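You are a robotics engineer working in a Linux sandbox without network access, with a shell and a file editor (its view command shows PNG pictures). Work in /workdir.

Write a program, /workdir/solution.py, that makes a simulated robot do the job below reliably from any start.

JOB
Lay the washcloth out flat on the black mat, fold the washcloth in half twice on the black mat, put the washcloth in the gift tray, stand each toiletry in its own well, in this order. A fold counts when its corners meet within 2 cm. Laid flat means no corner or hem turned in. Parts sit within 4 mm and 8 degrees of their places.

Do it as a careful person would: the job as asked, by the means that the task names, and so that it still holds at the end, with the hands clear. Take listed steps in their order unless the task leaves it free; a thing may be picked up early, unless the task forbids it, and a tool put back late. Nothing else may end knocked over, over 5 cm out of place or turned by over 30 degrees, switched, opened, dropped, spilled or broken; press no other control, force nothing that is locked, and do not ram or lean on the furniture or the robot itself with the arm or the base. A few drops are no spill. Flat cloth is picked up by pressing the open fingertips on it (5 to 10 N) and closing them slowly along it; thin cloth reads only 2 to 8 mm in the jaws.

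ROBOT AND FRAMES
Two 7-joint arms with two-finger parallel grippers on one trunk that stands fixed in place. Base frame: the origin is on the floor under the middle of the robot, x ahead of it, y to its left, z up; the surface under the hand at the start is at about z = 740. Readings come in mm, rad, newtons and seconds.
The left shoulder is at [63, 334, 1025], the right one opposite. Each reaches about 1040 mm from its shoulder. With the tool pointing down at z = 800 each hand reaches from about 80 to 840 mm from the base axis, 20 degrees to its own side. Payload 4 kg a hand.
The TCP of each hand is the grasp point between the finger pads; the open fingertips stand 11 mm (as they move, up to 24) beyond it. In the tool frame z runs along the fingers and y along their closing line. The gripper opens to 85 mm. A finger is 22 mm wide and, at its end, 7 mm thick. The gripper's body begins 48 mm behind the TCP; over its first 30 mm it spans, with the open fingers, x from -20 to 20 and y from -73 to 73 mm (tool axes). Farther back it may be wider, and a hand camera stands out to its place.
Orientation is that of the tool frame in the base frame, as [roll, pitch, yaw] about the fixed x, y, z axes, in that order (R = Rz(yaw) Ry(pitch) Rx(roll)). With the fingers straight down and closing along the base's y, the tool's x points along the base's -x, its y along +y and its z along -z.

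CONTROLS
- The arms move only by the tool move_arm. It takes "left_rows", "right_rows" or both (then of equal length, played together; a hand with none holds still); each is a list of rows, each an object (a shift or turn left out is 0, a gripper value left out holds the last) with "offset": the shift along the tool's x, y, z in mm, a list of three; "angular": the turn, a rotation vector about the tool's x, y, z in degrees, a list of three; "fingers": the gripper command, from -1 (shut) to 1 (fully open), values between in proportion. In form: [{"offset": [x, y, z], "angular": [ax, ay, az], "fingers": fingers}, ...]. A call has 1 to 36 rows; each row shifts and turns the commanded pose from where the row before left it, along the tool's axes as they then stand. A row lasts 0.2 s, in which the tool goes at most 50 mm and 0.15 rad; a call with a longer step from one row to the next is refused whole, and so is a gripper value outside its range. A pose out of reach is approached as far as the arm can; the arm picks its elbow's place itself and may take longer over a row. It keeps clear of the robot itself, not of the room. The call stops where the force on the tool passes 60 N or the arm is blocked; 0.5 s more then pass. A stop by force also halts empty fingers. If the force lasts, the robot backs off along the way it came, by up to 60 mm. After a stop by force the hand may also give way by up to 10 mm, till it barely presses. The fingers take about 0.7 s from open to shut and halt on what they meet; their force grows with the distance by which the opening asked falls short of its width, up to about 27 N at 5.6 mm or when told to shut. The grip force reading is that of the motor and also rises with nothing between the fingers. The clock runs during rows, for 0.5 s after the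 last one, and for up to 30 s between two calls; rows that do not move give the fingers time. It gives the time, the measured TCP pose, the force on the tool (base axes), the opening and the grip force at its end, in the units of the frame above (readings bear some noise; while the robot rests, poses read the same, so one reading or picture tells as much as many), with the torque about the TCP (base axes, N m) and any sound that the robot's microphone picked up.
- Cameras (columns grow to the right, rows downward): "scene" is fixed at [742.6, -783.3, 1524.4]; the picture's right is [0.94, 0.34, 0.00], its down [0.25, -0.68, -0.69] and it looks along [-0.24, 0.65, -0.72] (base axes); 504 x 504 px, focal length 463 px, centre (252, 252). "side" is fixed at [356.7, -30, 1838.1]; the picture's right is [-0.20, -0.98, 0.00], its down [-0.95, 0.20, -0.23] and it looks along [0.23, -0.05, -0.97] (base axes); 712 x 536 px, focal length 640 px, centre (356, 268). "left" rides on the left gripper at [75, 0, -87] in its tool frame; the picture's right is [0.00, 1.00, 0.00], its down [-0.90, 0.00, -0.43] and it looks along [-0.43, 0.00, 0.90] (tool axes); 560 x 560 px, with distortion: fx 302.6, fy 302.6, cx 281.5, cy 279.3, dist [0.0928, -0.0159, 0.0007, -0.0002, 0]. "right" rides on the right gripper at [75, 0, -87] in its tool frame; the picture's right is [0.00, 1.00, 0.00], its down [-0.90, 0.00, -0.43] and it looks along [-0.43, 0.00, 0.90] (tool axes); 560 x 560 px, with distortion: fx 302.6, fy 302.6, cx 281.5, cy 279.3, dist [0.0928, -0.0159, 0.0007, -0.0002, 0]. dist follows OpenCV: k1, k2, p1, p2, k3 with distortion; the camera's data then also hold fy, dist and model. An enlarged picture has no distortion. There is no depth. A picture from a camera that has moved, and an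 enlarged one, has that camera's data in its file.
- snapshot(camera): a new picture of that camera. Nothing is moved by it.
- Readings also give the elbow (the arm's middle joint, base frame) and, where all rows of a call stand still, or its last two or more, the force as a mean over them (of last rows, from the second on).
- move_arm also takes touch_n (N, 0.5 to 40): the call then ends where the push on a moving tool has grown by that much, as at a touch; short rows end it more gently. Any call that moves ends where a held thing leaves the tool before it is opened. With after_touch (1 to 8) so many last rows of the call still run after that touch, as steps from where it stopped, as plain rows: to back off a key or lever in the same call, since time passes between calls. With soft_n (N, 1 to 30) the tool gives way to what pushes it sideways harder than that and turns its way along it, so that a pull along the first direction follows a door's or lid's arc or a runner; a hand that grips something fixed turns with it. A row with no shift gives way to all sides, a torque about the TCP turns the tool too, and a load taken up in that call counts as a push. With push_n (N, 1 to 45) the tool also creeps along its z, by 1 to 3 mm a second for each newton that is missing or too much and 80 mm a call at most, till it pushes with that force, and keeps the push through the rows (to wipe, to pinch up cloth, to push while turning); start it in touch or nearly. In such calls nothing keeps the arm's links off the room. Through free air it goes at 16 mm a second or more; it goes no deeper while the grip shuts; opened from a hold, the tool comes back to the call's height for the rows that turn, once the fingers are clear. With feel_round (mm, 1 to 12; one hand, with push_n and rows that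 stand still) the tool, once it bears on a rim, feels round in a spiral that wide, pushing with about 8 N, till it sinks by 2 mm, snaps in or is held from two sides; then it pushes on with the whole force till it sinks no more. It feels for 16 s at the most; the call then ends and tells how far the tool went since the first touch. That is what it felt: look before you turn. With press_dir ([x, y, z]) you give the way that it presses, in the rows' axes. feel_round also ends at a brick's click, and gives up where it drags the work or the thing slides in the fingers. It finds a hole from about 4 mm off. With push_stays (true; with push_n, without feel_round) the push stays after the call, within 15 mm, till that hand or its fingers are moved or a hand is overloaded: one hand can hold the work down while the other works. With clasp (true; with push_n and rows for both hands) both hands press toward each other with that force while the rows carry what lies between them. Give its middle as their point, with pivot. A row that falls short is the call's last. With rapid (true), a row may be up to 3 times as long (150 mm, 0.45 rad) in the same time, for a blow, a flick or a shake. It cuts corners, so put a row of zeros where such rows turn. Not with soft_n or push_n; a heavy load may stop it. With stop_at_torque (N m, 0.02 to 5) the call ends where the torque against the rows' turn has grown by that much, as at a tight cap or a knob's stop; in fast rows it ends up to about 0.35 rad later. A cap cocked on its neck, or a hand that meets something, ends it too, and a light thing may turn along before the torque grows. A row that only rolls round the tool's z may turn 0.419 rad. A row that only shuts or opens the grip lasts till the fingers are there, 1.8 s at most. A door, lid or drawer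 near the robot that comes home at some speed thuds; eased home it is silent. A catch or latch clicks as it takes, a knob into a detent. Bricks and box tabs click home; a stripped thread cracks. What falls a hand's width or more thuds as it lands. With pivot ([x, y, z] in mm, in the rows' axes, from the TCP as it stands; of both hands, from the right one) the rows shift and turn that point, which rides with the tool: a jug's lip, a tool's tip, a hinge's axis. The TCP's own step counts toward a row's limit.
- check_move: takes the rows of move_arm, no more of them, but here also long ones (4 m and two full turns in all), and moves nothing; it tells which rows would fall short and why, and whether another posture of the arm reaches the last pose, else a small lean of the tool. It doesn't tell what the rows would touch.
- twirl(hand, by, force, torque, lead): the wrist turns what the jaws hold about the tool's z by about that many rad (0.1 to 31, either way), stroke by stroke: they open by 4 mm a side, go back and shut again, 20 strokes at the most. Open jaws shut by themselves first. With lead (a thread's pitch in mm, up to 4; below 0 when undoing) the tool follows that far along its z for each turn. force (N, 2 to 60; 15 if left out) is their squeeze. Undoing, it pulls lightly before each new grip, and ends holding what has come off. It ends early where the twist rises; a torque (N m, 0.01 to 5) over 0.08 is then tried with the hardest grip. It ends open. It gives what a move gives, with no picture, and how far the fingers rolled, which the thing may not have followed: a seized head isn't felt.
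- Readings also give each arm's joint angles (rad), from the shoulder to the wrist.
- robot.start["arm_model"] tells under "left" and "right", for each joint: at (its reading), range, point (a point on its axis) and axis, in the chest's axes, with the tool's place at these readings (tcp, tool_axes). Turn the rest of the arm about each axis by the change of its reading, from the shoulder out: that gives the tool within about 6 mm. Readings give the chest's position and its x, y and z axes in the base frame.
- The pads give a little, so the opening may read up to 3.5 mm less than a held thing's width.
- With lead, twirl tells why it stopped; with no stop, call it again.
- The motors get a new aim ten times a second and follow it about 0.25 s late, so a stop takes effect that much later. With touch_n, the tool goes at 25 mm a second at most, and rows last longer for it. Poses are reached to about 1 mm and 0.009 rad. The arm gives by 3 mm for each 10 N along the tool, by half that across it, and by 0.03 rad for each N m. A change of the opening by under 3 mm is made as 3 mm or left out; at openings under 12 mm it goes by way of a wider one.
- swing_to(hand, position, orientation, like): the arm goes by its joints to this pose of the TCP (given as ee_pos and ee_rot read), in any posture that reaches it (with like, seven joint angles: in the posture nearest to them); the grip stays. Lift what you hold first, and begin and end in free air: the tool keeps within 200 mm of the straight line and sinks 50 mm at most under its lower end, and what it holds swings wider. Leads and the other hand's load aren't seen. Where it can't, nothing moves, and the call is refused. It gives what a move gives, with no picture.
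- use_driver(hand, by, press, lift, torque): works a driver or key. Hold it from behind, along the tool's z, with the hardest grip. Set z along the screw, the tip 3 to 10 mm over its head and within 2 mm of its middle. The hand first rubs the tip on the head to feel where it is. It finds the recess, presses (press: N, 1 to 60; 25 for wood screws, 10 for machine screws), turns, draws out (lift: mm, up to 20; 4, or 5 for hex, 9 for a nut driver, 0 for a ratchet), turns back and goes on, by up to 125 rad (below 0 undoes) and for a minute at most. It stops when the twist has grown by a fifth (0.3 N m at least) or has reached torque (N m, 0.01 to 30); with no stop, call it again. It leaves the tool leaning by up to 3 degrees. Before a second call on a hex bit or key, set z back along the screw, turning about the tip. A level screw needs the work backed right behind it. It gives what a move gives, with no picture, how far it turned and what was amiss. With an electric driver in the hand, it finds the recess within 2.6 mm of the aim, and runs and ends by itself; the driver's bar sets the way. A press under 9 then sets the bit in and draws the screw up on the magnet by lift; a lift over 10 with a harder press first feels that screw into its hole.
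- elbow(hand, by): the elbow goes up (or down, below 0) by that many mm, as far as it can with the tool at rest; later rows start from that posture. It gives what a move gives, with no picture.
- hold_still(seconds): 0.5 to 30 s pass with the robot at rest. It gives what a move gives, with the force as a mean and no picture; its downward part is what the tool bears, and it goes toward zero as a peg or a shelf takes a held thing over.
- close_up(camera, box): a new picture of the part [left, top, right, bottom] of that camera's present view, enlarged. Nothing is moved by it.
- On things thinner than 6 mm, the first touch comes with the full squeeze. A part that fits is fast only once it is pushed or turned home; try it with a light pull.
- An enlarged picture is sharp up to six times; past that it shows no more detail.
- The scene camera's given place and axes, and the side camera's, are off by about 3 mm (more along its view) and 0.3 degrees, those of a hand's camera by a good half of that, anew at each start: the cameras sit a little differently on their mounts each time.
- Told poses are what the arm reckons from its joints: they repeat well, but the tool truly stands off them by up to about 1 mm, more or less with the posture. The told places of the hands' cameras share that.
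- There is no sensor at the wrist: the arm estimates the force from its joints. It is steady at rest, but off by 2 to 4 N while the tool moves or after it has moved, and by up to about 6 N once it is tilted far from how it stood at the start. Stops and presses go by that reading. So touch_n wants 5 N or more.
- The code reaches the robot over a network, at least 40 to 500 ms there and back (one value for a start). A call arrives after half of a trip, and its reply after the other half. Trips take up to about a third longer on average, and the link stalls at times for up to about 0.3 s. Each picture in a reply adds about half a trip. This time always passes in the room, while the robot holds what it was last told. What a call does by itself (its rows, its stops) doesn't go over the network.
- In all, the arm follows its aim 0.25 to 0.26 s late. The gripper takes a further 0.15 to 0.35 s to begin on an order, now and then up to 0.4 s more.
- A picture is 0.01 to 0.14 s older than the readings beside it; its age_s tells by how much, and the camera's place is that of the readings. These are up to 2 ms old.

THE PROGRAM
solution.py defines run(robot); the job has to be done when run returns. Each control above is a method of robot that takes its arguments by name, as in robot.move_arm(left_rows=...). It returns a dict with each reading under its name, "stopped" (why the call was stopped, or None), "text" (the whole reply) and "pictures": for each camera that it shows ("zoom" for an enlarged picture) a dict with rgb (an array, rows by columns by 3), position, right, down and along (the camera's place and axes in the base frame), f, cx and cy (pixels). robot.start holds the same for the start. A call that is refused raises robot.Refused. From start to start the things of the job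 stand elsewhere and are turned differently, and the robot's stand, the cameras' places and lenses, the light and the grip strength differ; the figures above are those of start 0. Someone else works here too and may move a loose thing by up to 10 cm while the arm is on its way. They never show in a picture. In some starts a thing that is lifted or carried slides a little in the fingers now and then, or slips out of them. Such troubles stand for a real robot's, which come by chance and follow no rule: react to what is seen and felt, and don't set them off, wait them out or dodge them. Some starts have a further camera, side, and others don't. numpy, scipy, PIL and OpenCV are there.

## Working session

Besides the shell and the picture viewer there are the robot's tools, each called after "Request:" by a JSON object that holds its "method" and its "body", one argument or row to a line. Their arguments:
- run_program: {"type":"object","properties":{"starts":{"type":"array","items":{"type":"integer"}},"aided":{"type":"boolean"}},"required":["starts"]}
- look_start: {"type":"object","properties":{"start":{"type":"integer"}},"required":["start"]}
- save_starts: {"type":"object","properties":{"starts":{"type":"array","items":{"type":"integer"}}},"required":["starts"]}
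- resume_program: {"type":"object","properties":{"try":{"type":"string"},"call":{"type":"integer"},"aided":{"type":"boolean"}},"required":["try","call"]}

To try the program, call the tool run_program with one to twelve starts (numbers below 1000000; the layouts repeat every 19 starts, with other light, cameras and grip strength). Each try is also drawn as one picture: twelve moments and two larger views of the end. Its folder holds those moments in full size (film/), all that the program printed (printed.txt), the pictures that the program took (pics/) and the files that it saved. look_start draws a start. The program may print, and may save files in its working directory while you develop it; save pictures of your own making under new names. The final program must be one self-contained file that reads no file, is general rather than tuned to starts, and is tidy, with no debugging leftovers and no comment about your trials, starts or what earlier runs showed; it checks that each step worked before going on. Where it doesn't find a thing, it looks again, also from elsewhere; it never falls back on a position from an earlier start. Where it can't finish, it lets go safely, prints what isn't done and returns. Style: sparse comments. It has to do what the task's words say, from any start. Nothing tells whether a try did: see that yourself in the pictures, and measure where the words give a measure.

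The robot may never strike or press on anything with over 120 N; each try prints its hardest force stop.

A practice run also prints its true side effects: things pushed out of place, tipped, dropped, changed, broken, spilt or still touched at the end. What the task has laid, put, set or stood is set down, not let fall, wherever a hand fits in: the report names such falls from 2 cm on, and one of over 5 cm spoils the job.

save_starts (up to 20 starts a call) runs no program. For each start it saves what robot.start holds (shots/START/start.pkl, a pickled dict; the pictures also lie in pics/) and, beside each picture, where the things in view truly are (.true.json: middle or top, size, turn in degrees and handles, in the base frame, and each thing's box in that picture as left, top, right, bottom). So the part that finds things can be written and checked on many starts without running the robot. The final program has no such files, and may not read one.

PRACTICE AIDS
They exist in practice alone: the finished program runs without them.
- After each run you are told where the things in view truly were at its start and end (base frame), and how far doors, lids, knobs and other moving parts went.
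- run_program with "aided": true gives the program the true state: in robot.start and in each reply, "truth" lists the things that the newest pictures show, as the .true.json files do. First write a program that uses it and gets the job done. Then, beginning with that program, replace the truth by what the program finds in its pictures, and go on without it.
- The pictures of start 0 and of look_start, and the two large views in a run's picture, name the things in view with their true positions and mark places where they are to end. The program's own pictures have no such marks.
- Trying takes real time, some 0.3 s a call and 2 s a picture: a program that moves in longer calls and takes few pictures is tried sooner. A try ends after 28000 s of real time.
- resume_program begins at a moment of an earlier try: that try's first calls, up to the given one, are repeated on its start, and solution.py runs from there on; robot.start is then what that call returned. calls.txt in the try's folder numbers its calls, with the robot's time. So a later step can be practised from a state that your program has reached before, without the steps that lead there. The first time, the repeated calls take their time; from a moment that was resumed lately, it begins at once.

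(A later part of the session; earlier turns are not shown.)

Request:
{"method": "run_program", "body": {
  "starts": [58,64,65,66,67,68,69,70,71,72,73,74],
  "aided": true
}}

```text
start 58: the program crashed; ended at 1151 s after 605 calls; force stops 0; side effects: none; picture: runs/034_start58/film.png
truly, at the start (base frame, mm): washcloth middle [576.0, 190.0, 766.0], its own corners [[586.0, 262.0, 747.0], [526.0, 189.0, 745.0], [583.0, 50.0, 745.0], [648.0, 262.0, 746.0]], 31% lying open; black mat top [601.0, 180.0, 742.0], turned -90.0 degrees; gift tray top [536.0, -140.0, 746.0], turned -90.0 degrees; toner bottle middle [617.0, -302.0, 785.0], turned 92.0 degrees; cream jar middle [513.0, -308.0, 760.0], turned -114.0 degrees; soap carton middle [725.0, -293.0, 765.0], turned 96.0 degrees; serum bottle middle [579.0, -400.0, 778.0], turned -59.0 degrees; balm stick middle [407.0, -239.0, 771.0], turned -130.0 degrees; gift tray middle [576.0, -140.0, 758.0], turned -90.0 degrees; pink colour pan middle [466.0, -470.0, 744.0], turned -96.0 degrees; purple colour pan middle [546.0, -470.0, 744.0], turned -103.0 degrees; brown colour pan middle [466.0, -535.0, 744.0], turned -93.0 degrees; blue colour pan middle [526.0, -535.0, 744.0], turned -103.0 degrees; gold grid middle [696.0, -455.0, 744.0], turned -87.0 degrees; cream colour pan middle [586.0, -535.0, 744.0], turned -81.0 degrees
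truly, at the end (base frame, mm): washcloth middle [521.0, 253.0, 756.0], its own corners [[444.0, 311.0, 753.0], [450.0, 323.0, 760.0], [455.0, 310.0, 765.0], [449.0, 306.0, 745.0]], 27% lying open; black mat top [601.0, 180.0, 742.0], turned -90.0 degrees; gift tray top [536.0, -140.0, 746.0], turned -90.0 degrees; toner bottle middle [617.0, -302.0, 785.0], turned 92.0 degrees; cream jar middle [513.0, -308.0, 760.0], turned -114.0 degrees; soap carton middle [725.0, -293.0, 765.0], turned 96.0 degrees; serum bottle middle [579.0, -400.0, 778.0], turned -59.0 degrees; balm stick middle [407.0, -239.0, 771.0], turned -130.0 degrees; gift tray middle [576.0, -140.0, 758.0], turned -90.0 degrees; pink colour pan middle [466.0, -470.0, 744.0], turned -96.0 degrees; purple colour pan middle [546.0, -470.0, 744.0], turned -103.0 degrees; brown colour pan middle [466.0, -535.0, 744.0], turned -93.0 degrees; blue colour pan middle [526.0, -535.0, 744.0], turned -103.0 degrees; gold grid middle [696.0, -455.0, 744.0], turned -87.0 degrees; cream colour pan middle [586.0, -535.0, 744.0], turned -81.0 degrees
Traceback (most recent call last):
  File "solution.py", line 2136, in run
    if not folder.pack():
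           ~~~~~~~~~~~^^
  File "solution.py", line 1547, in pack
    outline, spread = self.fold()
                      ~~~~~~~~~^^
  File "solution.py", line 1504, in fold
    top, miss, spread = self.measure('left', outline)
                        ~~~~~~~~~~~~^^^^^^^^^^^^^^^^^
  File "solution.py", line 1481, in measure
    top, outer, _ = self.layers(hand, outer_corner(outline, yaw + 135) + UP * 9, yaw + 135)
                    ~~~~~~~~~~~^^^^^^^^^^^^^^^^^^^^^^^^^^^^^^^^^^^^^^^^^^^^^^^^^^^^^^^^^^^^
  File "solution.py", line 1418, in layers
    view = self.view(hand, near - toward(way) * 15, 85)
  File "solution.py", line 1151, in view
    return rig.zoom(hand, square(target, half, self.mat.yaw))
           ~~~~~~~~^^^^^^^^^^^^^^^^^^^^^^^^^^^^^^^^^^^^^^^^^^
  File "solution.py", line 358, in zoom
    return self.corrected(hand, self.call('close_up', camera=hand, box=box)['pictures']['zoom'])
                                ~~~~~~~~~^^^^^^^^^^^^^^^^^^^^^^^^^^^^^^^^^^
  File "solution.py", line 2174, in call
    if self.state['t'] > 1150: raise RuntimeError('time cap')
                               ^^^^^^^^^^^^^^^^^^^^^^^^^^^^^^
RuntimeError: time cap

start 64: the program ran to its end; ended at 724 s after 408 calls; force stops 0; side effects: none; picture: runs/034_start64/film.png
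truly, at the start (base frame, mm): washcloth middle [492.0, 203.0, 764.0], its own corners [[474.0, 267.0, 748.0], [444.0, 173.0, 745.0], [570.0, 78.0, 745.0], [498.0, 285.0, 745.0]], 32% lying open; black mat top [451.0, 230.0, 742.0], turned -90.0 degrees; gift tray top [386.0, -90.0, 746.0], turned -90.0 degrees; toner bottle middle [282.0, -262.0, 785.0], turned 91.0 degrees; cream jar middle [346.0, -250.0, 760.0], turned -7.0 degrees; soap carton middle [670.0, -317.0, 765.0], turned 141.0 degrees; serum bottle middle [448.0, -238.0, 778.0], turned 36.0 degrees; balm stick middle [493.0, -302.0, 771.0], turned -54.0 degrees; gift tray middle [426.0, -90.0, 758.0], turned -90.0 degrees; gold grid middle [546.0, -405.0, 744.0], turned -87.0 degrees; purple colour pan middle [396.0, -420.0, 744.0], turned -103.0 degrees; pink colour pan middle [316.0, -420.0, 744.0], turned -96.0 degrees; cream colour pan middle [436.0, -485.0, 744.0], turned -81.0 degrees; blue colour pan middle [376.0, -485.0, 744.0], turned -103.0 degrees; leaflet middle [794.0, 164.0, 873.0], turned -86.0 degrees; brown colour pan middle [316.0, -485.0, 744.0], turned -93.0 degrees
truly, at the end (base frame, mm): washcloth middle [390.0, -83.0, 759.0], its own corners [[328.0, -23.0, 749.0], [327.0, -25.0, 766.0], [320.0, -12.0, 757.0], [319.0, -18.0, 753.0]], 25% lying open; black mat top [451.0, 230.0, 742.0], turned -90.0 degrees; gift tray top [386.0, -90.0, 746.0], turned -90.0 degrees; toner bottle middle [518.0, -11.0, 803.0], turned -14.0 degrees; cream jar middle [517.0, -60.0, 778.0], turned -8.0 degrees; soap carton middle [518.0, -104.0, 783.0], turned 90.0 degrees; serum bottle middle [517.0, -142.0, 796.0], turned 40.0 degrees; balm stick middle [517.0, -176.0, 789.0], turned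 -54.0 degrees; gift tray middle [426.0, -90.0, 758.0], turned -90.0 degrees; leaflet middle [794.0, 164.0, 873.0], turned -86.0 degrees; gold grid middle [546.0, -405.0, 744.0], turned -87.0 degrees
truly, parts that move: palette lid turns from 0 (shut) to 112 (open) degrees: 112 at the start, 112 to 112 on the way, 112 at the end

start 65: the program crashed; ended at 1151 s after 584 calls; force stops 0; side effects: none; picture: runs/034_start65/film.png
truly, at the start (base frame, mm): washcloth middle [484.0, 289.0, 764.0], its own corners [[480.0, 367.0, 747.0], [429.0, 282.0, 745.0], [505.0, 152.0, 745.0], [536.0, 363.0, 747.0]], 32% lying open; black mat top [451.0, 230.0, 742.0], turned -90.0 degrees; gift tray top [386.0, -90.0, 746.0], turned -90.0 degrees; toner bottle middle [467.0, -268.0, 785.0], turned 56.0 degrees; cream jar middle [404.0, -242.0, 760.0], turned -92.0 degrees; soap carton middle [532.0, -282.0, 765.0], turned -87.0 degrees; serum bottle middle [326.0, -232.0, 778.0], turned 111.0 degrees; balm stick middle [258.0, -150.0, 771.0], turned -139.0 degrees; gold grid middle [546.0, -405.0, 744.0], turned -87.0 degrees; gift tray middle [426.0, -90.0, 758.0], turned -90.0 degrees; purple colour pan middle [396.0, -420.0, 744.0], turned -103.0 degrees; pink colour pan middle [316.0, -420.0, 744.0], turned -96.0 degrees; cream colour pan middle [436.0, -485.0, 744.0], turned -81.0 degrees; blue colour pan middle [376.0, -485.0, 744.0], turned -103.0 degrees; brown colour pan middle [316.0, -485.0, 744.0], turned -93.0 degrees; leaflet middle [781.0, -19.0, 873.0], turned -81.0 degrees
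truly, at the end (base frame, mm): washcloth middle [386.0, 220.0, 749.0], its own corners [[320.0, 362.0, 758.0], [314.0, 95.0, 761.0], [325.0, 77.0, 745.0], [320.0, 355.0, 746.0]], 51% lying open; black mat top [451.0, 230.0, 742.0], turned -90.0 degrees; gift tray top [386.0, -90.0, 746.0], turned -90.0 degrees; toner bottle middle [467.0, -268.0, 785.0], turned 56.0 degrees; cream jar middle [404.0, -242.0, 760.0], turned -92.0 degrees; soap carton middle [532.0, -282.0, 765.0], turned -87.0 degrees; serum bottle middle [326.0, -232.0, 778.0], turned 111.0 degrees; balm stick middle [258.0, -150.0, 771.0], turned -139.0 degrees; gift tray middle [426.0, -90.0, 758.0], turned -90.0 degrees; gold grid middle [546.0, -405.0, 744.0], turned -87.0 degrees; purple colour pan middle [396.0, -420.0, 744.0], turned -103.0 degrees; leaflet middle [781.0, -19.0, 873.0], turned -81.0 degrees; pink colour pan middle [316.0, -420.0, 744.0], turned -96.0 degrees; cream colour pan middle [436.0, -485.0, 744.0], turned -81.0 degrees; blue colour pan middle [376.0, -485.0, 744.0], turned -103.0 degrees; brown colour pan middle [316.0, -485.0, 744.0], turned -93.0 degrees
Traceback (most recent call last):
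  File "solution.py", line 2136, in run
    if not folder.pack():
           ~~~~~~~~~~~^^
  File "solution.py", line 1547, in pack
    outline, spread = self.fold()
                      ~~~~~~~~~^^
  File "solution.py", line 1500, in fold
    self.true_up(end, toward(yaw), yaw + way, left * lead)
    ~~~~~~~~~~~~^^^^^^^^^^^^^^^^^^^^^^^^^^^^^^^^^^^^^^^^^^
  File "solution.py", line 1459, in true_up
    self.stroke({'left': (spot, miss + unit(miss))}, MAT_TOP + 9)
    ~~~~~~~~~~~^^^^^^^^^^^^^^^^^^^^^^^^^^^^^^^^^^^^^^^^^^^^^^^^^^
  File "solution.py", line 1361, in stroke
    rig.rise(strokes, SAFE_Z)
    ~~~~~~~~^^^^^^^^^^^^^^^^^
  File "solution.py", line 329, in rise
    self.move({hand: [(at(p, z), R)] for hand, (p, R) in low.items()})
    ~~~~~~~~~^^^^^^^^^^^^^^^^^^^^^^^^^^^^^^^^^^^^^^^^^^^^^^^^^^^^^^^^^
  File "solution.py", line 276, in move
    return self.play(paths, **options)
           ~~~~~~~~~^^^^^^^^^^^^^^^^^^
  File "solution.py", line 261, in play
    reply = self.call('move_arm', **{h + '_rows': rows_of(self.pose(h), part[h]) for h in part}, **options)
  File "solution.py", line 2174, in call
    if self.state['t'] > 1150: raise RuntimeError('time cap')
                               ^^^^^^^^^^^^^^^^^^^^^^^^^^^^^^
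RuntimeError: time cap

start 66: the program crashed; ended at 1151 s after 689 calls; force stops 0; side effects: gift soap is still touched; picture: runs/034_start66/film.png
truly, at the start (base frame, mm): washcloth middle [415.0, 148.0, 765.0], its own corners [[424.0, 221.0, 747.0], [366.0, 146.0, 745.0], [422.0, 9.0, 745.0], [471.0, 216.0, 746.0]], 30% lying open; black mat top [401.0, 130.0, 742.0], turned -90.0 degrees; gift tray top [336.0, -190.0, 746.0], turned -90.0 degrees; toner bottle middle [516.0, -361.0, 785.0], turned 14.0 degrees; cream jar middle [597.0, -346.0, 760.0], turned 91.0 degrees; soap carton middle [428.0, -331.0, 765.0], turned 112.0 degrees; serum bottle middle [291.0, -330.0, 778.0], turned 180.0 degrees; balm stick middle [205.0, -227.0, 771.0], turned -97.0 degrees; gold grid middle [496.0, -505.0, 744.0], turned -87.0 degrees; purple colour pan middle [346.0, -520.0, 744.0], turned -103.0 degrees; cream colour pan middle [386.0, -585.0, 744.0], turned -81.0 degrees; gift tray middle [376.0, -190.0, 758.0], turned -90.0 degrees; palette lid middle [531.0, -720.0, 839.0], turned to 112.0 degrees (shut 0.0, open 112.0); blue colour pan middle [326.0, -585.0, 744.0], turned -103.0 degrees; pink colour pan middle [266.0, -520.0, 744.0], turned -96.0 degrees; brown colour pan middle [266.0, -585.0, 744.0], turned -93.0 degrees
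truly, at the end (base frame, mm): washcloth middle [339.0, -190.0, 760.0], its own corners [[266.0, -138.0, 754.0], [268.0, -120.0, 757.0], [268.0, -135.0, 764.0], [273.0, -131.0, 749.0]], 27% lying open; black mat top [401.0, 130.0, 742.0], turned -90.0 degrees; gift tray top [336.0, -190.0, 746.0], turned -90.0 degrees; toner bottle middle [467.0, -110.0, 803.0], turned 14.0 degrees; cream jar middle [468.0, -159.0, 778.0], turned 123.0 degrees; soap carton middle [431.0, -421.0, 752.0], turned -121.0 degrees; serum bottle middle [560.0, -423.0, 755.0], turned 148.0 degrees; balm stick middle [275.0, -435.0, 749.0], turned -30.0 degrees; gold grid middle [496.0, -506.0, 744.0], turned -88.0 degrees; purple colour pan middle [346.0, -520.0, 744.0], turned -103.0 degrees; cream colour pan middle [386.0, -585.0, 744.0], turned -81.0 degrees; pink colour pan middle [266.0, -520.0, 744.0], turned -96.0 degrees; blue colour pan middle [326.0, -585.0, 744.0], turned -103.0 degrees; gift tray middle [376.0, -190.0, 758.0], turned -90.0 degrees; brown colour pan middle [266.0, -585.0, 744.0], turned -93.0 degrees; palette case middle [422.0, -720.0, 754.0], turned -90.0 degrees
truly, parts that move: palette lid turns from 0 (shut) to 112 (open) degrees: 112 at the start, 112 to 112 on the way, 112 at the end
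Traceback (most recent call last):
  File "solution.py", line 2139, in run
    packer.pack()
    ~~~~~~~~~~~^^
  File "solution.py", line 1998, in pack
    self.stand_up(name)
    ~~~~~~~~~~~~~^^^^^^
  File "solution.py", line 1988, in stand_up
    self.shift(thing, *self.plan_righting(thing))
    ~~~~~~~~~~^^^^^^^^^^^^^^^^^^^^^^^^^^^^^^^^^^^
  File "solution.py", line 1959, in shift
    self.bear(name, [(hold[0] + out * 22, hold[1])] + [reachable((at(p, z), R)) for p, R in (hold, end)] + [raised(end, 20)])
    ~~~~~~~~~^^^^^^^^^^^^^^^^^^^^^^^^^^^^^^^^^^^^^^^^^^^^^^^^^^^^^^^^^^^^^^^^^^^^^^^^^^^^^^^^^^^^^^^^^^^^^^^^^^^^^^^^^^^^^^^^
  File "solution.py", line 2158, in bear
    return _bear(self, name, poses, **o)
  File "solution.py", line 1785, in bear
    done = self.rig.play({HAND: self.rig.route(HAND, *pose, None, 18)}, **options)
  File "solution.py", line 261, in play
    reply = self.call('move_arm', **{h + '_rows': rows_of(self.pose(h), part[h]) for h in part}, **options)
  File "solution.py", line 2174, in call
    if self.state['t'] > 1150: raise RuntimeError('time cap')
                               ^^^^^^^^^^^^^^^^^^^^^^^^^^^^^^
RuntimeError: time cap

start 67: the program crashed; ended at 1152 s after 669 calls; force stops 0; side effects: none; picture: runs/034_start67/film.png
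truly, at the start (base frame, mm): washcloth middle [476.0, 184.0, 764.0], its own corners [[496.0, 254.0, 747.0], [422.0, 189.0, 745.0], [458.0, 44.0, 745.0], [544.0, 244.0, 745.0]], 32% lying open; black mat top [451.0, 180.0, 742.0], turned -90.0 degrees; gift tray top [386.0, -140.0, 746.0], turned -90.0 degrees; toner bottle middle [620.0, -207.0, 785.0], turned -123.0 degrees; cream jar middle [518.0, -318.0, 760.0], turned -49.0 degrees; soap carton middle [367.0, -320.0, 765.0], turned -112.0 degrees; serum bottle middle [439.0, -338.0, 778.0], turned 18.0 degrees; balm stick middle [411.0, -405.0, 771.0], turned 147.0 degrees; leaflet middle [769.0, 59.0, 873.0], turned -102.0 degrees; gold grid middle [546.0, -455.0, 744.0], turned -87.0 degrees; purple colour pan middle [396.0, -470.0, 744.0], turned -103.0 degrees; cream colour pan middle [436.0, -535.0, 744.0], turned -81.0 degrees; blue colour pan middle [376.0, -535.0, 744.0], turned -103.0 degrees; gift tray middle [426.0, -140.0, 758.0], turned -90.0 degrees; pink colour pan middle [316.0, -470.0, 744.0], turned -96.0 degrees; palette lid middle [581.0, -670.0, 839.0], turned to 112.0 degrees (shut 0.0, open 112.0)
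truly, at the end (base frame, mm): washcloth middle [385.0, -136.0, 759.0], its own corners [[317.0, -67.0, 762.0], [316.0, -87.0, 775.0], [311.0, -80.0, 751.0], [314.0, -75.0, 755.0]], 27% lying open; black mat top [451.0, 180.0, 742.0], turned -90.0 degrees; gift tray top [386.0, -139.0, 746.0], turned -90.0 degrees; toner bottle middle [333.0, -366.0, 756.0], turned -120.0 degrees; cream jar middle [518.0, -152.0, 791.0], turned -24.0 degrees; soap carton middle [428.0, -311.0, 752.0], turned 4.0 degrees; serum bottle middle [547.0, -361.0, 754.0], turned 8.0 degrees; balm stick middle [260.0, -328.0, 749.0], turned 138.0 degrees; pink colour pan middle [316.0, -470.0, 744.0], turned -96.0 degrees; purple colour pan middle [398.0, -472.0, 744.0], turned -104.0 degrees; brown colour pan middle [316.0, -535.0, 744.0], turned -93.0 degrees; blue colour pan middle [376.0, -535.0, 744.0], turned -103.0 degrees; cream colour pan middle [436.0, -535.0, 744.0], turned -81.0 degrees; gold grid middle [546.0, -455.0, 744.0], turned -87.0 degrees; gift tray middle [426.0, -139.0, 758.0], turned -90.0 degrees; palette case middle [473.0, -670.0, 754.0], turned -90.0 degrees
truly, parts that move: palette lid turns from 0 (shut) to 112 (open) degrees: 112 at the start, 112 to 112 on the way, 112 at the end
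Traceback (most recent call last):
  File "solution.py", line 2139, in run
    packer.pack()
    ~~~~~~~~~~~^^
  File "solution.py", line 1998, in pack
    self.stand_up(name)
    ~~~~~~~~~~~~~^^^^^^
  File "solution.py", line 1988, in stand_up
    self.shift(thing, *self.plan_righting(thing))
    ~~~~~~~~~~^^^^^^^^^^^^^^^^^^^^^^^^^^^^^^^^^^^
  File "solution.py", line 1952, in shift
    self.grip(name, width)
    ~~~~~~~~~^^^^^^^^^^^^^
  File "solution.py", line 1768, in grip
    self.rig.fingers([HAND], 0)
    ~~~~~~~~~~~~~~~~^^^^^^^^^^^
  File "solution.py", line 282, in fingers
    self.call('move_arm', **{hand + '_rows': [{'fingers': 2 * opening / OPEN - 1}] for hand in hands})
    ~~~~~~~~~^^^^^^^^^^^^^^^^^^^^^^^^^^^^^^^^^^^^^^^^^^^^^^^^^^^^^^^^^^^^^^^^^^^^^^^^^^^^^^^^^^^^^^^^^
  File "solution.py", line 2174, in call
    if self.state['t'] > 1150: raise RuntimeError('time cap')
                               ^^^^^^^^^^^^^^^^^^^^^^^^^^^^^^
RuntimeError: time cap

start 68: the program ran to its end; ended at 817 s after 514 calls; force stops 0; side effects: none; picture: runs/034_start68/film.png
truly, at the start (base frame, mm): washcloth middle [546.0, 161.0, 765.0], its own corners [[563.0, 232.0, 748.0], [495.0, 165.0, 745.0], [532.0, 24.0, 745.0], [614.0, 220.0, 746.0]], 31% lying open; black mat top [551.0, 180.0, 742.0], turned -90.0 degrees; gift tray top [486.0, -140.0, 746.0], turned -90.0 degrees; toner bottle middle [668.0, -351.0, 785.0], turned -41.0 degrees; cream jar middle [537.0, -411.0, 760.0], turned 15.0 degrees; soap carton middle [795.0, -312.0, 765.0], turned -154.0 degrees; serum bottle middle [507.0, -303.0, 778.0], turned -76.0 degrees; balm stick middle [579.0, -328.0, 771.0], turned -25.0 degrees; purple colour pan middle [496.0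, -470.0, 744.0], turned -103.0 degrees; pink colour pan middle [416.0, -470.0, 744.0], turned -96.0 degrees; blue colour pan middle [476.0, -535.0, 744.0], turned -103.0 degrees; cream colour pan middle [536.0, -535.0, 744.0], turned -81.0 degrees; gold grid middle [646.0, -455.0, 744.0], turned -87.0 degrees; brown colour pan middle [416.0, -535.0, 744.0], turned -93.0 degrees; gift tray middle [526.0, -140.0, 758.0], turned -90.0 degrees; palette lid middle [681.0, -670.0, 839.0], turned to 112.0 degrees (shut 0.0, open 112.0)
truly, at the end (base frame, mm): washcloth middle [487.0, -142.0, 758.0], its own corners [[418.0, -78.0, 751.0], [423.0, -85.0, 768.0], [424.0, -71.0, 762.0], [419.0, -74.0, 757.0]], 26% lying open; black mat top [551.0, 180.0, 742.0], turned -90.0 degrees; gift tray top [486.0, -140.0, 746.0], turned -90.0 degrees; toner bottle middle [618.0, -61.0, 803.0], turned -48.0 degrees; cream jar middle [618.0, -108.0, 778.0], turned 15.0 degrees; soap carton middle [618.0, -155.0, 783.0], turned 90.0 degrees; serum bottle middle [618.0, -191.0, 796.0], turned -91.0 degrees; balm stick middle [619.0, -225.0, 789.0], turned -25.0 degrees; gift tray middle [526.0, -140.0, 758.0], turned -90.0 degrees; leaflet middle [861.0, -3.0, 873.0], turned -98.0 degrees; gold grid middle [646.0, -455.0, 744.0], turned -87.0 degrees
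truly, parts that move: palette lid turns from 0 (shut) to 112 (open) degrees: 112 at the start, 112 to 112 on the way, 112 at the end

start 69: the program crashed; ended at 1151 s after 649 calls; force stops 0; side effects: none; picture: runs/034_start69/film.png
truly, at the start (base frame, mm): washcloth middle [496.0, 231.0, 766.0], its own corners [[491.0, 296.0, 749.0], [452.0, 204.0, 745.0], [568.0, 100.0, 745.0], [510.0, 297.0, 745.0]], 30% lying open; black mat top [501.0, 230.0, 742.0], turned -90.0 degrees; gift tray top [436.0, -90.0, 746.0], turned -90.0 degrees; toner bottle middle [654.0, -234.0, 785.0], turned -76.0 degrees; cream jar middle [342.0, -345.0, 760.0], turned 162.0 degrees; soap carton middle [365.0, -278.0, 765.0], turned 175.0 degrees; serum bottle middle [483.0, -346.0, 778.0], turned -171.0 degrees; balm stick middle [704.0, -277.0, 771.0], turned -173.0 degrees; purple colour pan middle [446.0, -420.0, 744.0], turned -103.0 degrees; pink colour pan middle [366.0, -420.0, 744.0], turned -96.0 degrees; gold grid middle [596.0, -405.0, 744.0], turned -87.0 degrees; blue colour pan middle [426.0, -485.0, 744.0], turned -103.0 degrees; cream colour pan middle [486.0, -485.0, 744.0], turned -81.0 degrees; brown colour pan middle [366.0, -485.0, 744.0], turned -93.0 degrees; gift tray middle [476.0, -90.0, 758.0], turned -90.0 degrees; palette lid middle [631.0, -620.0, 839.0], turned to 112.0 degrees (shut 0.0, open 112.0)
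truly, at the end (base frame, mm): washcloth middle [436.0, -86.0, 759.0], its own corners [[368.0, -28.0, 749.0], [371.0, -33.0, 767.0], [366.0, -19.0, 762.0], [361.0, -24.0, 756.0]], 26% lying open; black mat top [501.0, 230.0, 742.0], turned -90.0 degrees; gift tray top [436.0, -90.0, 746.0], turned -90.0 degrees; toner bottle middle [568.0, -11.0, 803.0], turned -76.0 degrees; cream jar middle [568.0, -59.0, 778.0], turned 162.0 degrees; soap carton middle [569.0, -104.0, 783.0], turned 90.0 degrees; serum bottle middle [527.0, -264.0, 778.0], turned 9.0 degrees; balm stick middle [387.0, -267.0, 771.0], turned -159.0 degrees; gold grid middle [596.0, -405.0, 744.0], turned -87.0 degrees; purple colour pan middle [446.0, -420.0, 744.0], turned -103.0 degrees; gift tray middle [476.0, -90.0, 758.0], turned -90.0 degrees; cream colour pan middle [486.0, -485.0, 744.0], turned -81.0 degrees; pink colour pan middle [366.0, -420.0, 744.0], turned -96.0 degrees; blue colour pan middle [426.0, -485.0, 744.0], turned -103.0 degrees; brown colour pan middle [366.0, -485.0, 744.0], turned -93.0 degrees; palette lid middle [631.0, -620.0, 839.0], turned to 112.0 degrees (shut 0.0, open 112.0)
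truly, parts that move: palette lid turns from 0 (shut) to 112 (open) degrees: 112 at the start, 112 to 112 on the way, 112 at the end
Traceback (most recent call last):
  File "solution.py", line 2139, in run
    packer.pack()
    ~~~~~~~~~~~^^
  File "solution.py", line 1998, in pack
    self.stand_up(name)
    ~~~~~~~~~~~~~^^^^^^
  File "solution.py", line 1985, in stand_up
    thing = self.inspect(self.things[name])
  File "solution.py", line 1700, in inspect
    sights.append(Colours(self.rig.zoom(HAND, square(thing.middle, 85)), self.cast))
                          ~~~~~~~~~~~~~^^^^^^^^^^^^^^^^^^^^^^^^^^^^^^^^
  File "solution.py", line 358, in zoom
    return self.corrected(hand, self.call('close_up', camera=hand, box=box)['pictures']['zoom'])
                                ~~~~~~~~~^^^^^^^^^^^^^^^^^^^^^^^^^^^^^^^^^^
  File "solution.py", line 2174, in call
    if self.state['t'] > 1150: raise RuntimeError('time cap')
                               ^^^^^^^^^^^^^^^^^^^^^^^^^^^^^^
RuntimeError: time cap

start 70: the program ran to its end; ended at 1025 s after 572 calls; force stops 0; side effects: none; picture: runs/034_start70/film.png
truly, at the start (base frame, mm): washcloth middle [527.0, 84.0, 765.0], its own corners [[548.0, 150.0, 749.0], [473.0, 90.0, 745.0], [506.0, -52.0, 745.0], [588.0, 137.0, 745.0]], 30% lying open; black mat top [551.0, 80.0, 742.0], turned -90.0 degrees; gift tray top [486.0, -240.0, 746.0], turned -90.0 degrees; toner bottle middle [720.0, -391.0, 785.0], turned 165.0 degrees; cream jar middle [406.0, -381.0, 760.0], turned 0.0 degrees; soap carton middle [536.0, -396.0, 765.0], turned 154.0 degrees; serum bottle middle [395.0, -460.0, 778.0], turned 139.0 degrees; balm stick middle [667.0, -398.0, 771.0], turned -68.0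 degrees; purple colour pan middle [496.0, -570.0, 744.0], turned -103.0 degrees; cream colour pan middle [536.0, -635.0, 744.0], turned -81.0 degrees; gold grid middle [646.0, -555.0, 744.0], turned -87.0 degrees; blue colour pan middle [476.0, -635.0, 744.0], turned -103.0 degrees; pink colour pan middle [416.0, -570.0, 744.0], turned -96.0 degrees; brown colour pan middle [416.0, -635.0, 744.0], turned -93.0 degrees; palette lid middle [681.0, -770.0, 839.0], turned to 112.0 degrees (shut 0.0, open 112.0); palette case middle [573.0, -770.0, 754.0], turned -90.0 degrees
truly, at the end (base frame, mm): washcloth middle [485.0, -237.0, 759.0], its own corners [[412.0, -184.0, 749.0], [412.0, -179.0, 755.0], [412.0, -176.0, 762.0], [410.0, -186.0, 769.0]], 26% lying open; black mat top [551.0, 80.0, 742.0], turned -90.0 degrees; gift tray top [488.0, -233.0, 746.0], turned -88.0 degrees; toner bottle middle [618.0, -150.0, 803.0], turned -132.0 degrees; cream jar middle [619.0, -199.0, 778.0], turned -94.0 degrees; soap carton middle [620.0, -244.0, 783.0], turned -88.0 degrees; serum bottle middle [621.0, -281.0, 796.0], turned 141.0 degrees; balm stick middle [623.0, -314.0, 789.0], turned 11.0 degrees; gift tray middle [528.0, -232.0, 758.0], turned -88.0 degrees; leaflet middle [884.0, -21.0, 873.0], turned -92.0 degrees
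truly, parts that move: palette lid turns from 0 (shut) to 112 (open) degrees: 112 at the start, 112 to 112 on the way, 112 at the end

start 71: the program ran to its end; ended at 664 s after 426 calls; force stops 0; side effects: none; picture: runs/034_start71/film.png
truly, at the start (base frame, mm): washcloth middle [628.0, 76.0, 766.0], its own corners [[604.0, 143.0, 747.0], [590.0, 44.0, 745.0], [702.0, -38.0, 745.0], [647.0, 160.0, 745.0]], 29% lying open; black mat top [651.0, 30.0, 742.0], turned -90.0 degrees; gift tray top [586.0, -290.0, 746.0], turned -90.0 degrees; toner bottle middle [814.0, -437.0, 785.0], turned 176.0 degrees; cream jar middle [531.0, -436.0, 760.0], turned 12.0 degrees; soap carton middle [607.0, -533.0, 765.0], turned 80.0 degrees; serum bottle middle [682.0, -447.0, 778.0], turned -49.0 degrees; balm stick middle [530.0, -523.0, 771.0], turned 48.0 degrees; gift tray middle [626.0, -290.0, 758.0], turned -90.0 degrees; pink colour pan middle [516.0, -620.0, 744.0], turned -96.0 degrees; purple colour pan middle [596.0, -620.0, 744.0], turned -103.0 degrees; brown colour pan middle [516.0, -685.0, 744.0], turned -93.0 degrees; blue colour pan middle [576.0, -685.0, 744.0], turned -103.0 degrees; cream colour pan middle [636.0, -685.0, 744.0], turned -81.0 degrees; gold grid middle [746.0, -605.0, 744.0], turned -87.0 degrees
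truly, at the end (base frame, mm): washcloth middle [587.0, -290.0, 759.0], its own corners [[507.0, -234.0, 749.0], [505.0, -227.0, 755.0], [515.0, -241.0, 763.0], [534.0, -233.0, 749.0]], 28% lying open; black mat top [651.0, 30.0, 742.0], turned -90.0 degrees; gift tray top [586.0, -290.0, 746.0], turned -90.0 degrees; toner bottle middle [718.0, -210.0, 803.0], turned 147.0 degrees; cream jar middle [718.0, -259.0, 778.0], turned 6.0 degrees; soap carton middle [718.0, -304.0, 783.0], turned 90.0 degrees; serum bottle middle [718.0, -341.0, 796.0], turned -3.0 degrees; balm stick middle [718.0, -375.0, 789.0], turned -168.0 degrees; gift tray middle [626.0, -290.0, 758.0], turned -90.0 degrees; leaflet middle [971.0, -202.0, 873.0], turned -88.0 degrees; gold grid middle [746.0, -605.0, 744.0], turned -87.0 degrees
truly, parts that move: palette lid turns from 0 (shut) to 112 (open) degrees: 112 at the start, 112 to 112 on the way, 112 at the end

start 72: the program ran to its end; ended at 898 s after 529 calls; force stops 0; side effects: none; picture: runs/034_start72/film.png
truly, at the start (base frame, mm): washcloth middle [514.0, 306.0, 764.0], its own corners [[512.0, 381.0, 748.0], [460.0, 298.0, 745.0], [538.0, 168.0, 745.0], [569.0, 381.0, 747.0]], 32% lying open; black mat top [501.0, 280.0, 742.0], turned -90.0 degrees; gift tray top [436.0, -40.0, 746.0], turned -90.0 degrees; toner bottle middle [561.0, -239.0, 785.0], turned -69.0 degrees; cream jar middle [398.0, -201.0, 760.0], turned -83.0 degrees; soap carton middle [474.0, -202.0, 765.0], turned 62.0 degrees; serum bottle middle [790.0, -124.0, 778.0], turned 140.0 degrees; balm stick middle [367.0, -278.0, 771.0], turned -120.0 degrees; gift tray middle [476.0, -40.0, 758.0], turned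 -90.0 degrees; gold grid middle [596.0, -355.0, 744.0], turned -87.0 degrees; purple colour pan middle [446.0, -370.0, 744.0], turned -103.0 degrees; pink colour pan middle [366.0, -370.0, 744.0], turned -96.0 degrees; cream colour pan middle [486.0, -435.0, 744.0], turned -81.0 degrees; blue colour pan middle [426.0, -435.0, 744.0], turned -103.0 degrees; brown colour pan middle [366.0, -435.0, 744.0], turned -93.0 degrees; palette lid middle [631.0, -570.0, 839.0], turned to 112.0 degrees (shut 0.0, open 112.0)
truly, at the end (base frame, mm): washcloth middle [437.0, -39.0, 759.0], its own corners [[362.0, 16.0, 752.0], [361.0, 28.0, 758.0], [364.0, 15.0, 765.0], [373.0, 12.0, 749.0]], 27% lying open; black mat top [501.0, 280.0, 742.0], turned -90.0 degrees; gift tray top [436.0, -40.0, 746.0], turned -90.0 degrees; toner bottle middle [568.0, 39.0, 803.0], turned -69.0 degrees; cream jar middle [567.0, -10.0, 778.0], turned 116.0 degrees; soap carton middle [568.0, -55.0, 783.0], turned -90.0 degrees; serum bottle middle [567.0, -92.0, 796.0], turned 127.0 degrees; balm stick middle [567.0, -125.0, 789.0], turned -139.0 degrees; gift tray middle [476.0, -40.0, 758.0], turned -90.0 degrees; leaflet middle [839.0, 138.0, 873.0], turned -89.0 degrees; gold grid middle [596.0, -355.0, 744.0], turned -87.0 degrees
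truly, parts that move: palette lid turns from 0 (shut) to 112 (open) degrees: 112 at the start, 112 to 112 on the way, 112 at the end

start 73: the program ran to its end; ended at 1132 s after 642 calls; force stops 0; side effects: none; picture: runs/034_start73/film.png
truly, at the start (base frame, mm): washcloth middle [538.0, 110.0, 765.0], its own corners [[527.0, 176.0, 747.0], [492.0, 84.0, 745.0], [613.0, -20.0, 745.0], [547.0, 189.0, 745.0]], 32% lying open; black mat top [551.0, 130.0, 742.0], turned -90.0 degrees; gift tray top [486.0, -190.0, 746.0], turned -90.0 degrees; toner bottle middle [771.0, -260.0, 785.0], turned -130.0 degrees; cream jar middle [495.0, -401.0, 760.0], turned 81.0 degrees; soap carton middle [386.0, -418.0, 765.0], turned 99.0 degrees; serum bottle middle [394.0, -328.0, 778.0], turned -29.0 degrees; balm stick middle [495.0, -324.0, 771.0], turned -157.0 degrees; gift tray middle [526.0, -190.0, 758.0], turned -90.0 degrees; pink colour pan middle [416.0, -520.0, 744.0], turned -96.0 degrees; purple colour pan middle [496.0, -520.0, 744.0], turned -103.0 degrees; brown colour pan middle [416.0, -585.0, 744.0], turned -93.0 degrees; blue colour pan middle [476.0, -585.0, 744.0], turned -103.0 degrees; gold grid middle [646.0, -505.0, 744.0], turned -87.0 degrees; cream colour pan middle [536.0, -585.0, 744.0], turned -81.0 degrees
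truly, at the end (base frame, mm): washcloth middle [485.0, -190.0, 759.0], its own corners [[418.0, -128.0, 749.0], [423.0, -131.0, 767.0], [418.0, -122.0, 760.0], [419.0, -122.0, 754.0]], 26% lying open; black mat top [551.0, 130.0, 742.0], turned -90.0 degrees; gift tray top [486.0, -190.0, 746.0], turned -90.0 degrees; toner bottle middle [618.0, -110.0, 803.0], turned -173.0 degrees; cream jar middle [618.0, -159.0, 778.0], turned 81.0 degrees; soap carton middle [618.0, -204.0, 783.0], turned -90.0 degrees; serum bottle middle [618.0, -241.0, 796.0], turned 6.0 degrees; balm stick middle [618.0, -274.0, 789.0], turned -153.0 degrees; gift tray middle [526.0, -190.0, 758.0], turned -90.0 degrees; leaflet middle [858.0, 12.0, 873.0], turned -100.0 degrees; gold grid middle [646.0, -505.0, 744.0], turned -87.0 degrees
truly, parts that move: palette lid turns from 0 (shut) to 112 (open) degrees: 112 at the start, 112 to 112 on the way, 112 at the end

start 74: the program crashed; ended at 1151 s after 687 calls; force stops 0; side effects: gift soap is still touched; picture: runs/034_start74/film.png
truly, at the start (base frame, mm): washcloth middle [471.0, 199.0, 765.0], its own corners [[484.0, 272.0, 747.0], [421.0, 198.0, 745.0], [475.0, 59.0, 745.0], [526.0, 265.0, 745.0]], 30% lying open; black mat top [451.0, 180.0, 742.0], turned -90.0 degrees; gift tray top [386.0, -140.0, 746.0], turned -90.0 degrees; toner bottle middle [611.0, -224.0, 785.0], turned 88.0 degrees; cream jar middle [655.0, -354.0, 760.0], turned -11.0 degrees; soap carton middle [311.0, -393.0, 765.0], turned 78.0 degrees; serum bottle middle [584.0, -332.0, 778.0], turned -8.0 degrees; balm stick middle [323.0, -301.0, 771.0], turned -100.0 degrees; leaflet middle [750.0, 51.0, 873.0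], turned -95.0 degrees; gold grid middle [546.0, -455.0, 744.0], turned -87.0 degrees; purple colour pan middle [396.0, -470.0, 744.0], turned -103.0 degrees; cream colour pan middle [436.0, -535.0, 744.0], turned -81.0 degrees; palette lid middle [581.0, -670.0, 839.0], turned to 112.0 degrees (shut 0.0, open 112.0); blue colour pan middle [376.0, -535.0, 744.0], turned -103.0 degrees; pink colour pan middle [316.0, -470.0, 744.0], turned -96.0 degrees; gift tray middle [426.0, -140.0, 758.0], turned -90.0 degrees
truly, at the end (base frame, mm): washcloth middle [382.0, -135.0, 759.0], its own corners [[302.0, -82.0, 750.0], [301.0, -79.0, 758.0], [305.0, -92.0, 764.0], [318.0, -80.0, 749.0]], 26% lying open; black mat top [451.0, 180.0, 742.0], turned -90.0 degrees; gift tray top [386.0, -140.0, 746.0], turned -90.0 degrees; toner bottle middle [518.0, -61.0, 803.0], turned -46.0 degrees; cream jar middle [518.0, -110.0, 778.0], turned 163.0 degrees; soap carton middle [476.0, -364.0, 752.0], turned -101.0 degrees; serum bottle middle [518.0, -192.0, 796.0], turned -19.0 degrees; balm stick middle [528.0, -289.0, 749.0], turned -16.0 degrees; gold grid middle [548.0, -458.0, 744.0], turned -85.0 degrees; purple colour pan middle [396.0, -470.0, 744.0], turned -103.0 degrees; cream colour pan middle [436.0, -535.0, 744.0], turned -81.0 degrees; pink colour pan middle [316.0, -470.0, 744.0], turned -96.0 degrees; blue colour pan middle [376.0, -535.0, 744.0], turned -103.0 degrees; gift tray middle [426.0, -140.0, 758.0], turned -90.0 degrees; brown colour pan middle [316.0, -535.0, 744.0], turned -93.0 degrees; palette case middle [473.0, -670.0, 754.0], turned -90.0 degrees
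truly, parts that move: palette lid turns from 0 (shut) to 112 (open) degrees: 112 at the start, 112 to 112 on the way, 112 at the end
Traceback (most recent call last):
  File "solution.py", line 2139, in run
    packer.pack()
    ~~~~~~~~~~~^^
  File "solution.py", line 1998, in pack
    self.stand_up(name)
    ~~~~~~~~~~~~~^^^^^^
  File "solution.py", line 1988, in stand_up
    self.shift(thing, *self.plan_righting(thing))
    ~~~~~~~~~~^^^^^^^^^^^^^^^^^^^^^^^^^^^^^^^^^^^
  File "solution.py", line 1960, in shift
    self.set_down()
    ~~~~~~~~~~~~~^^
  File "solution.py", line 1857, in set_down
    self.let_go()
    ~~~~~~~~~~~^^
  File "solution.py", line 1860, in let_go
    self.rig.fingers([HAND], min(OPEN, self.rig.width(HAND) + 14))
    ~~~~~~~~~~~~~~~~^^^^^^^^^^^^^^^^^^^^^^^^^^^^^^^^^^^^^^^^^^^^^^
  File "solution.py", line 282, in fingers
    self.call('move_arm', **{hand + '_rows': [{'fingers': 2 * opening / OPEN - 1}] for hand in hands})
    ~~~~~~~~~^^^^^^^^^^^^^^^^^^^^^^^^^^^^^^^^^^^^^^^^^^^^^^^^^^^^^^^^^^^^^^^^^^^^^^^^^^^^^^^^^^^^^^^^^
  File "solution.py", line 2174, in call
    if self.state['t'] > 1150: raise RuntimeError('time cap')
                               ^^^^^^^^^^^^^^^^^^^^^^^^^^^^^^
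RuntimeError: time cap
```

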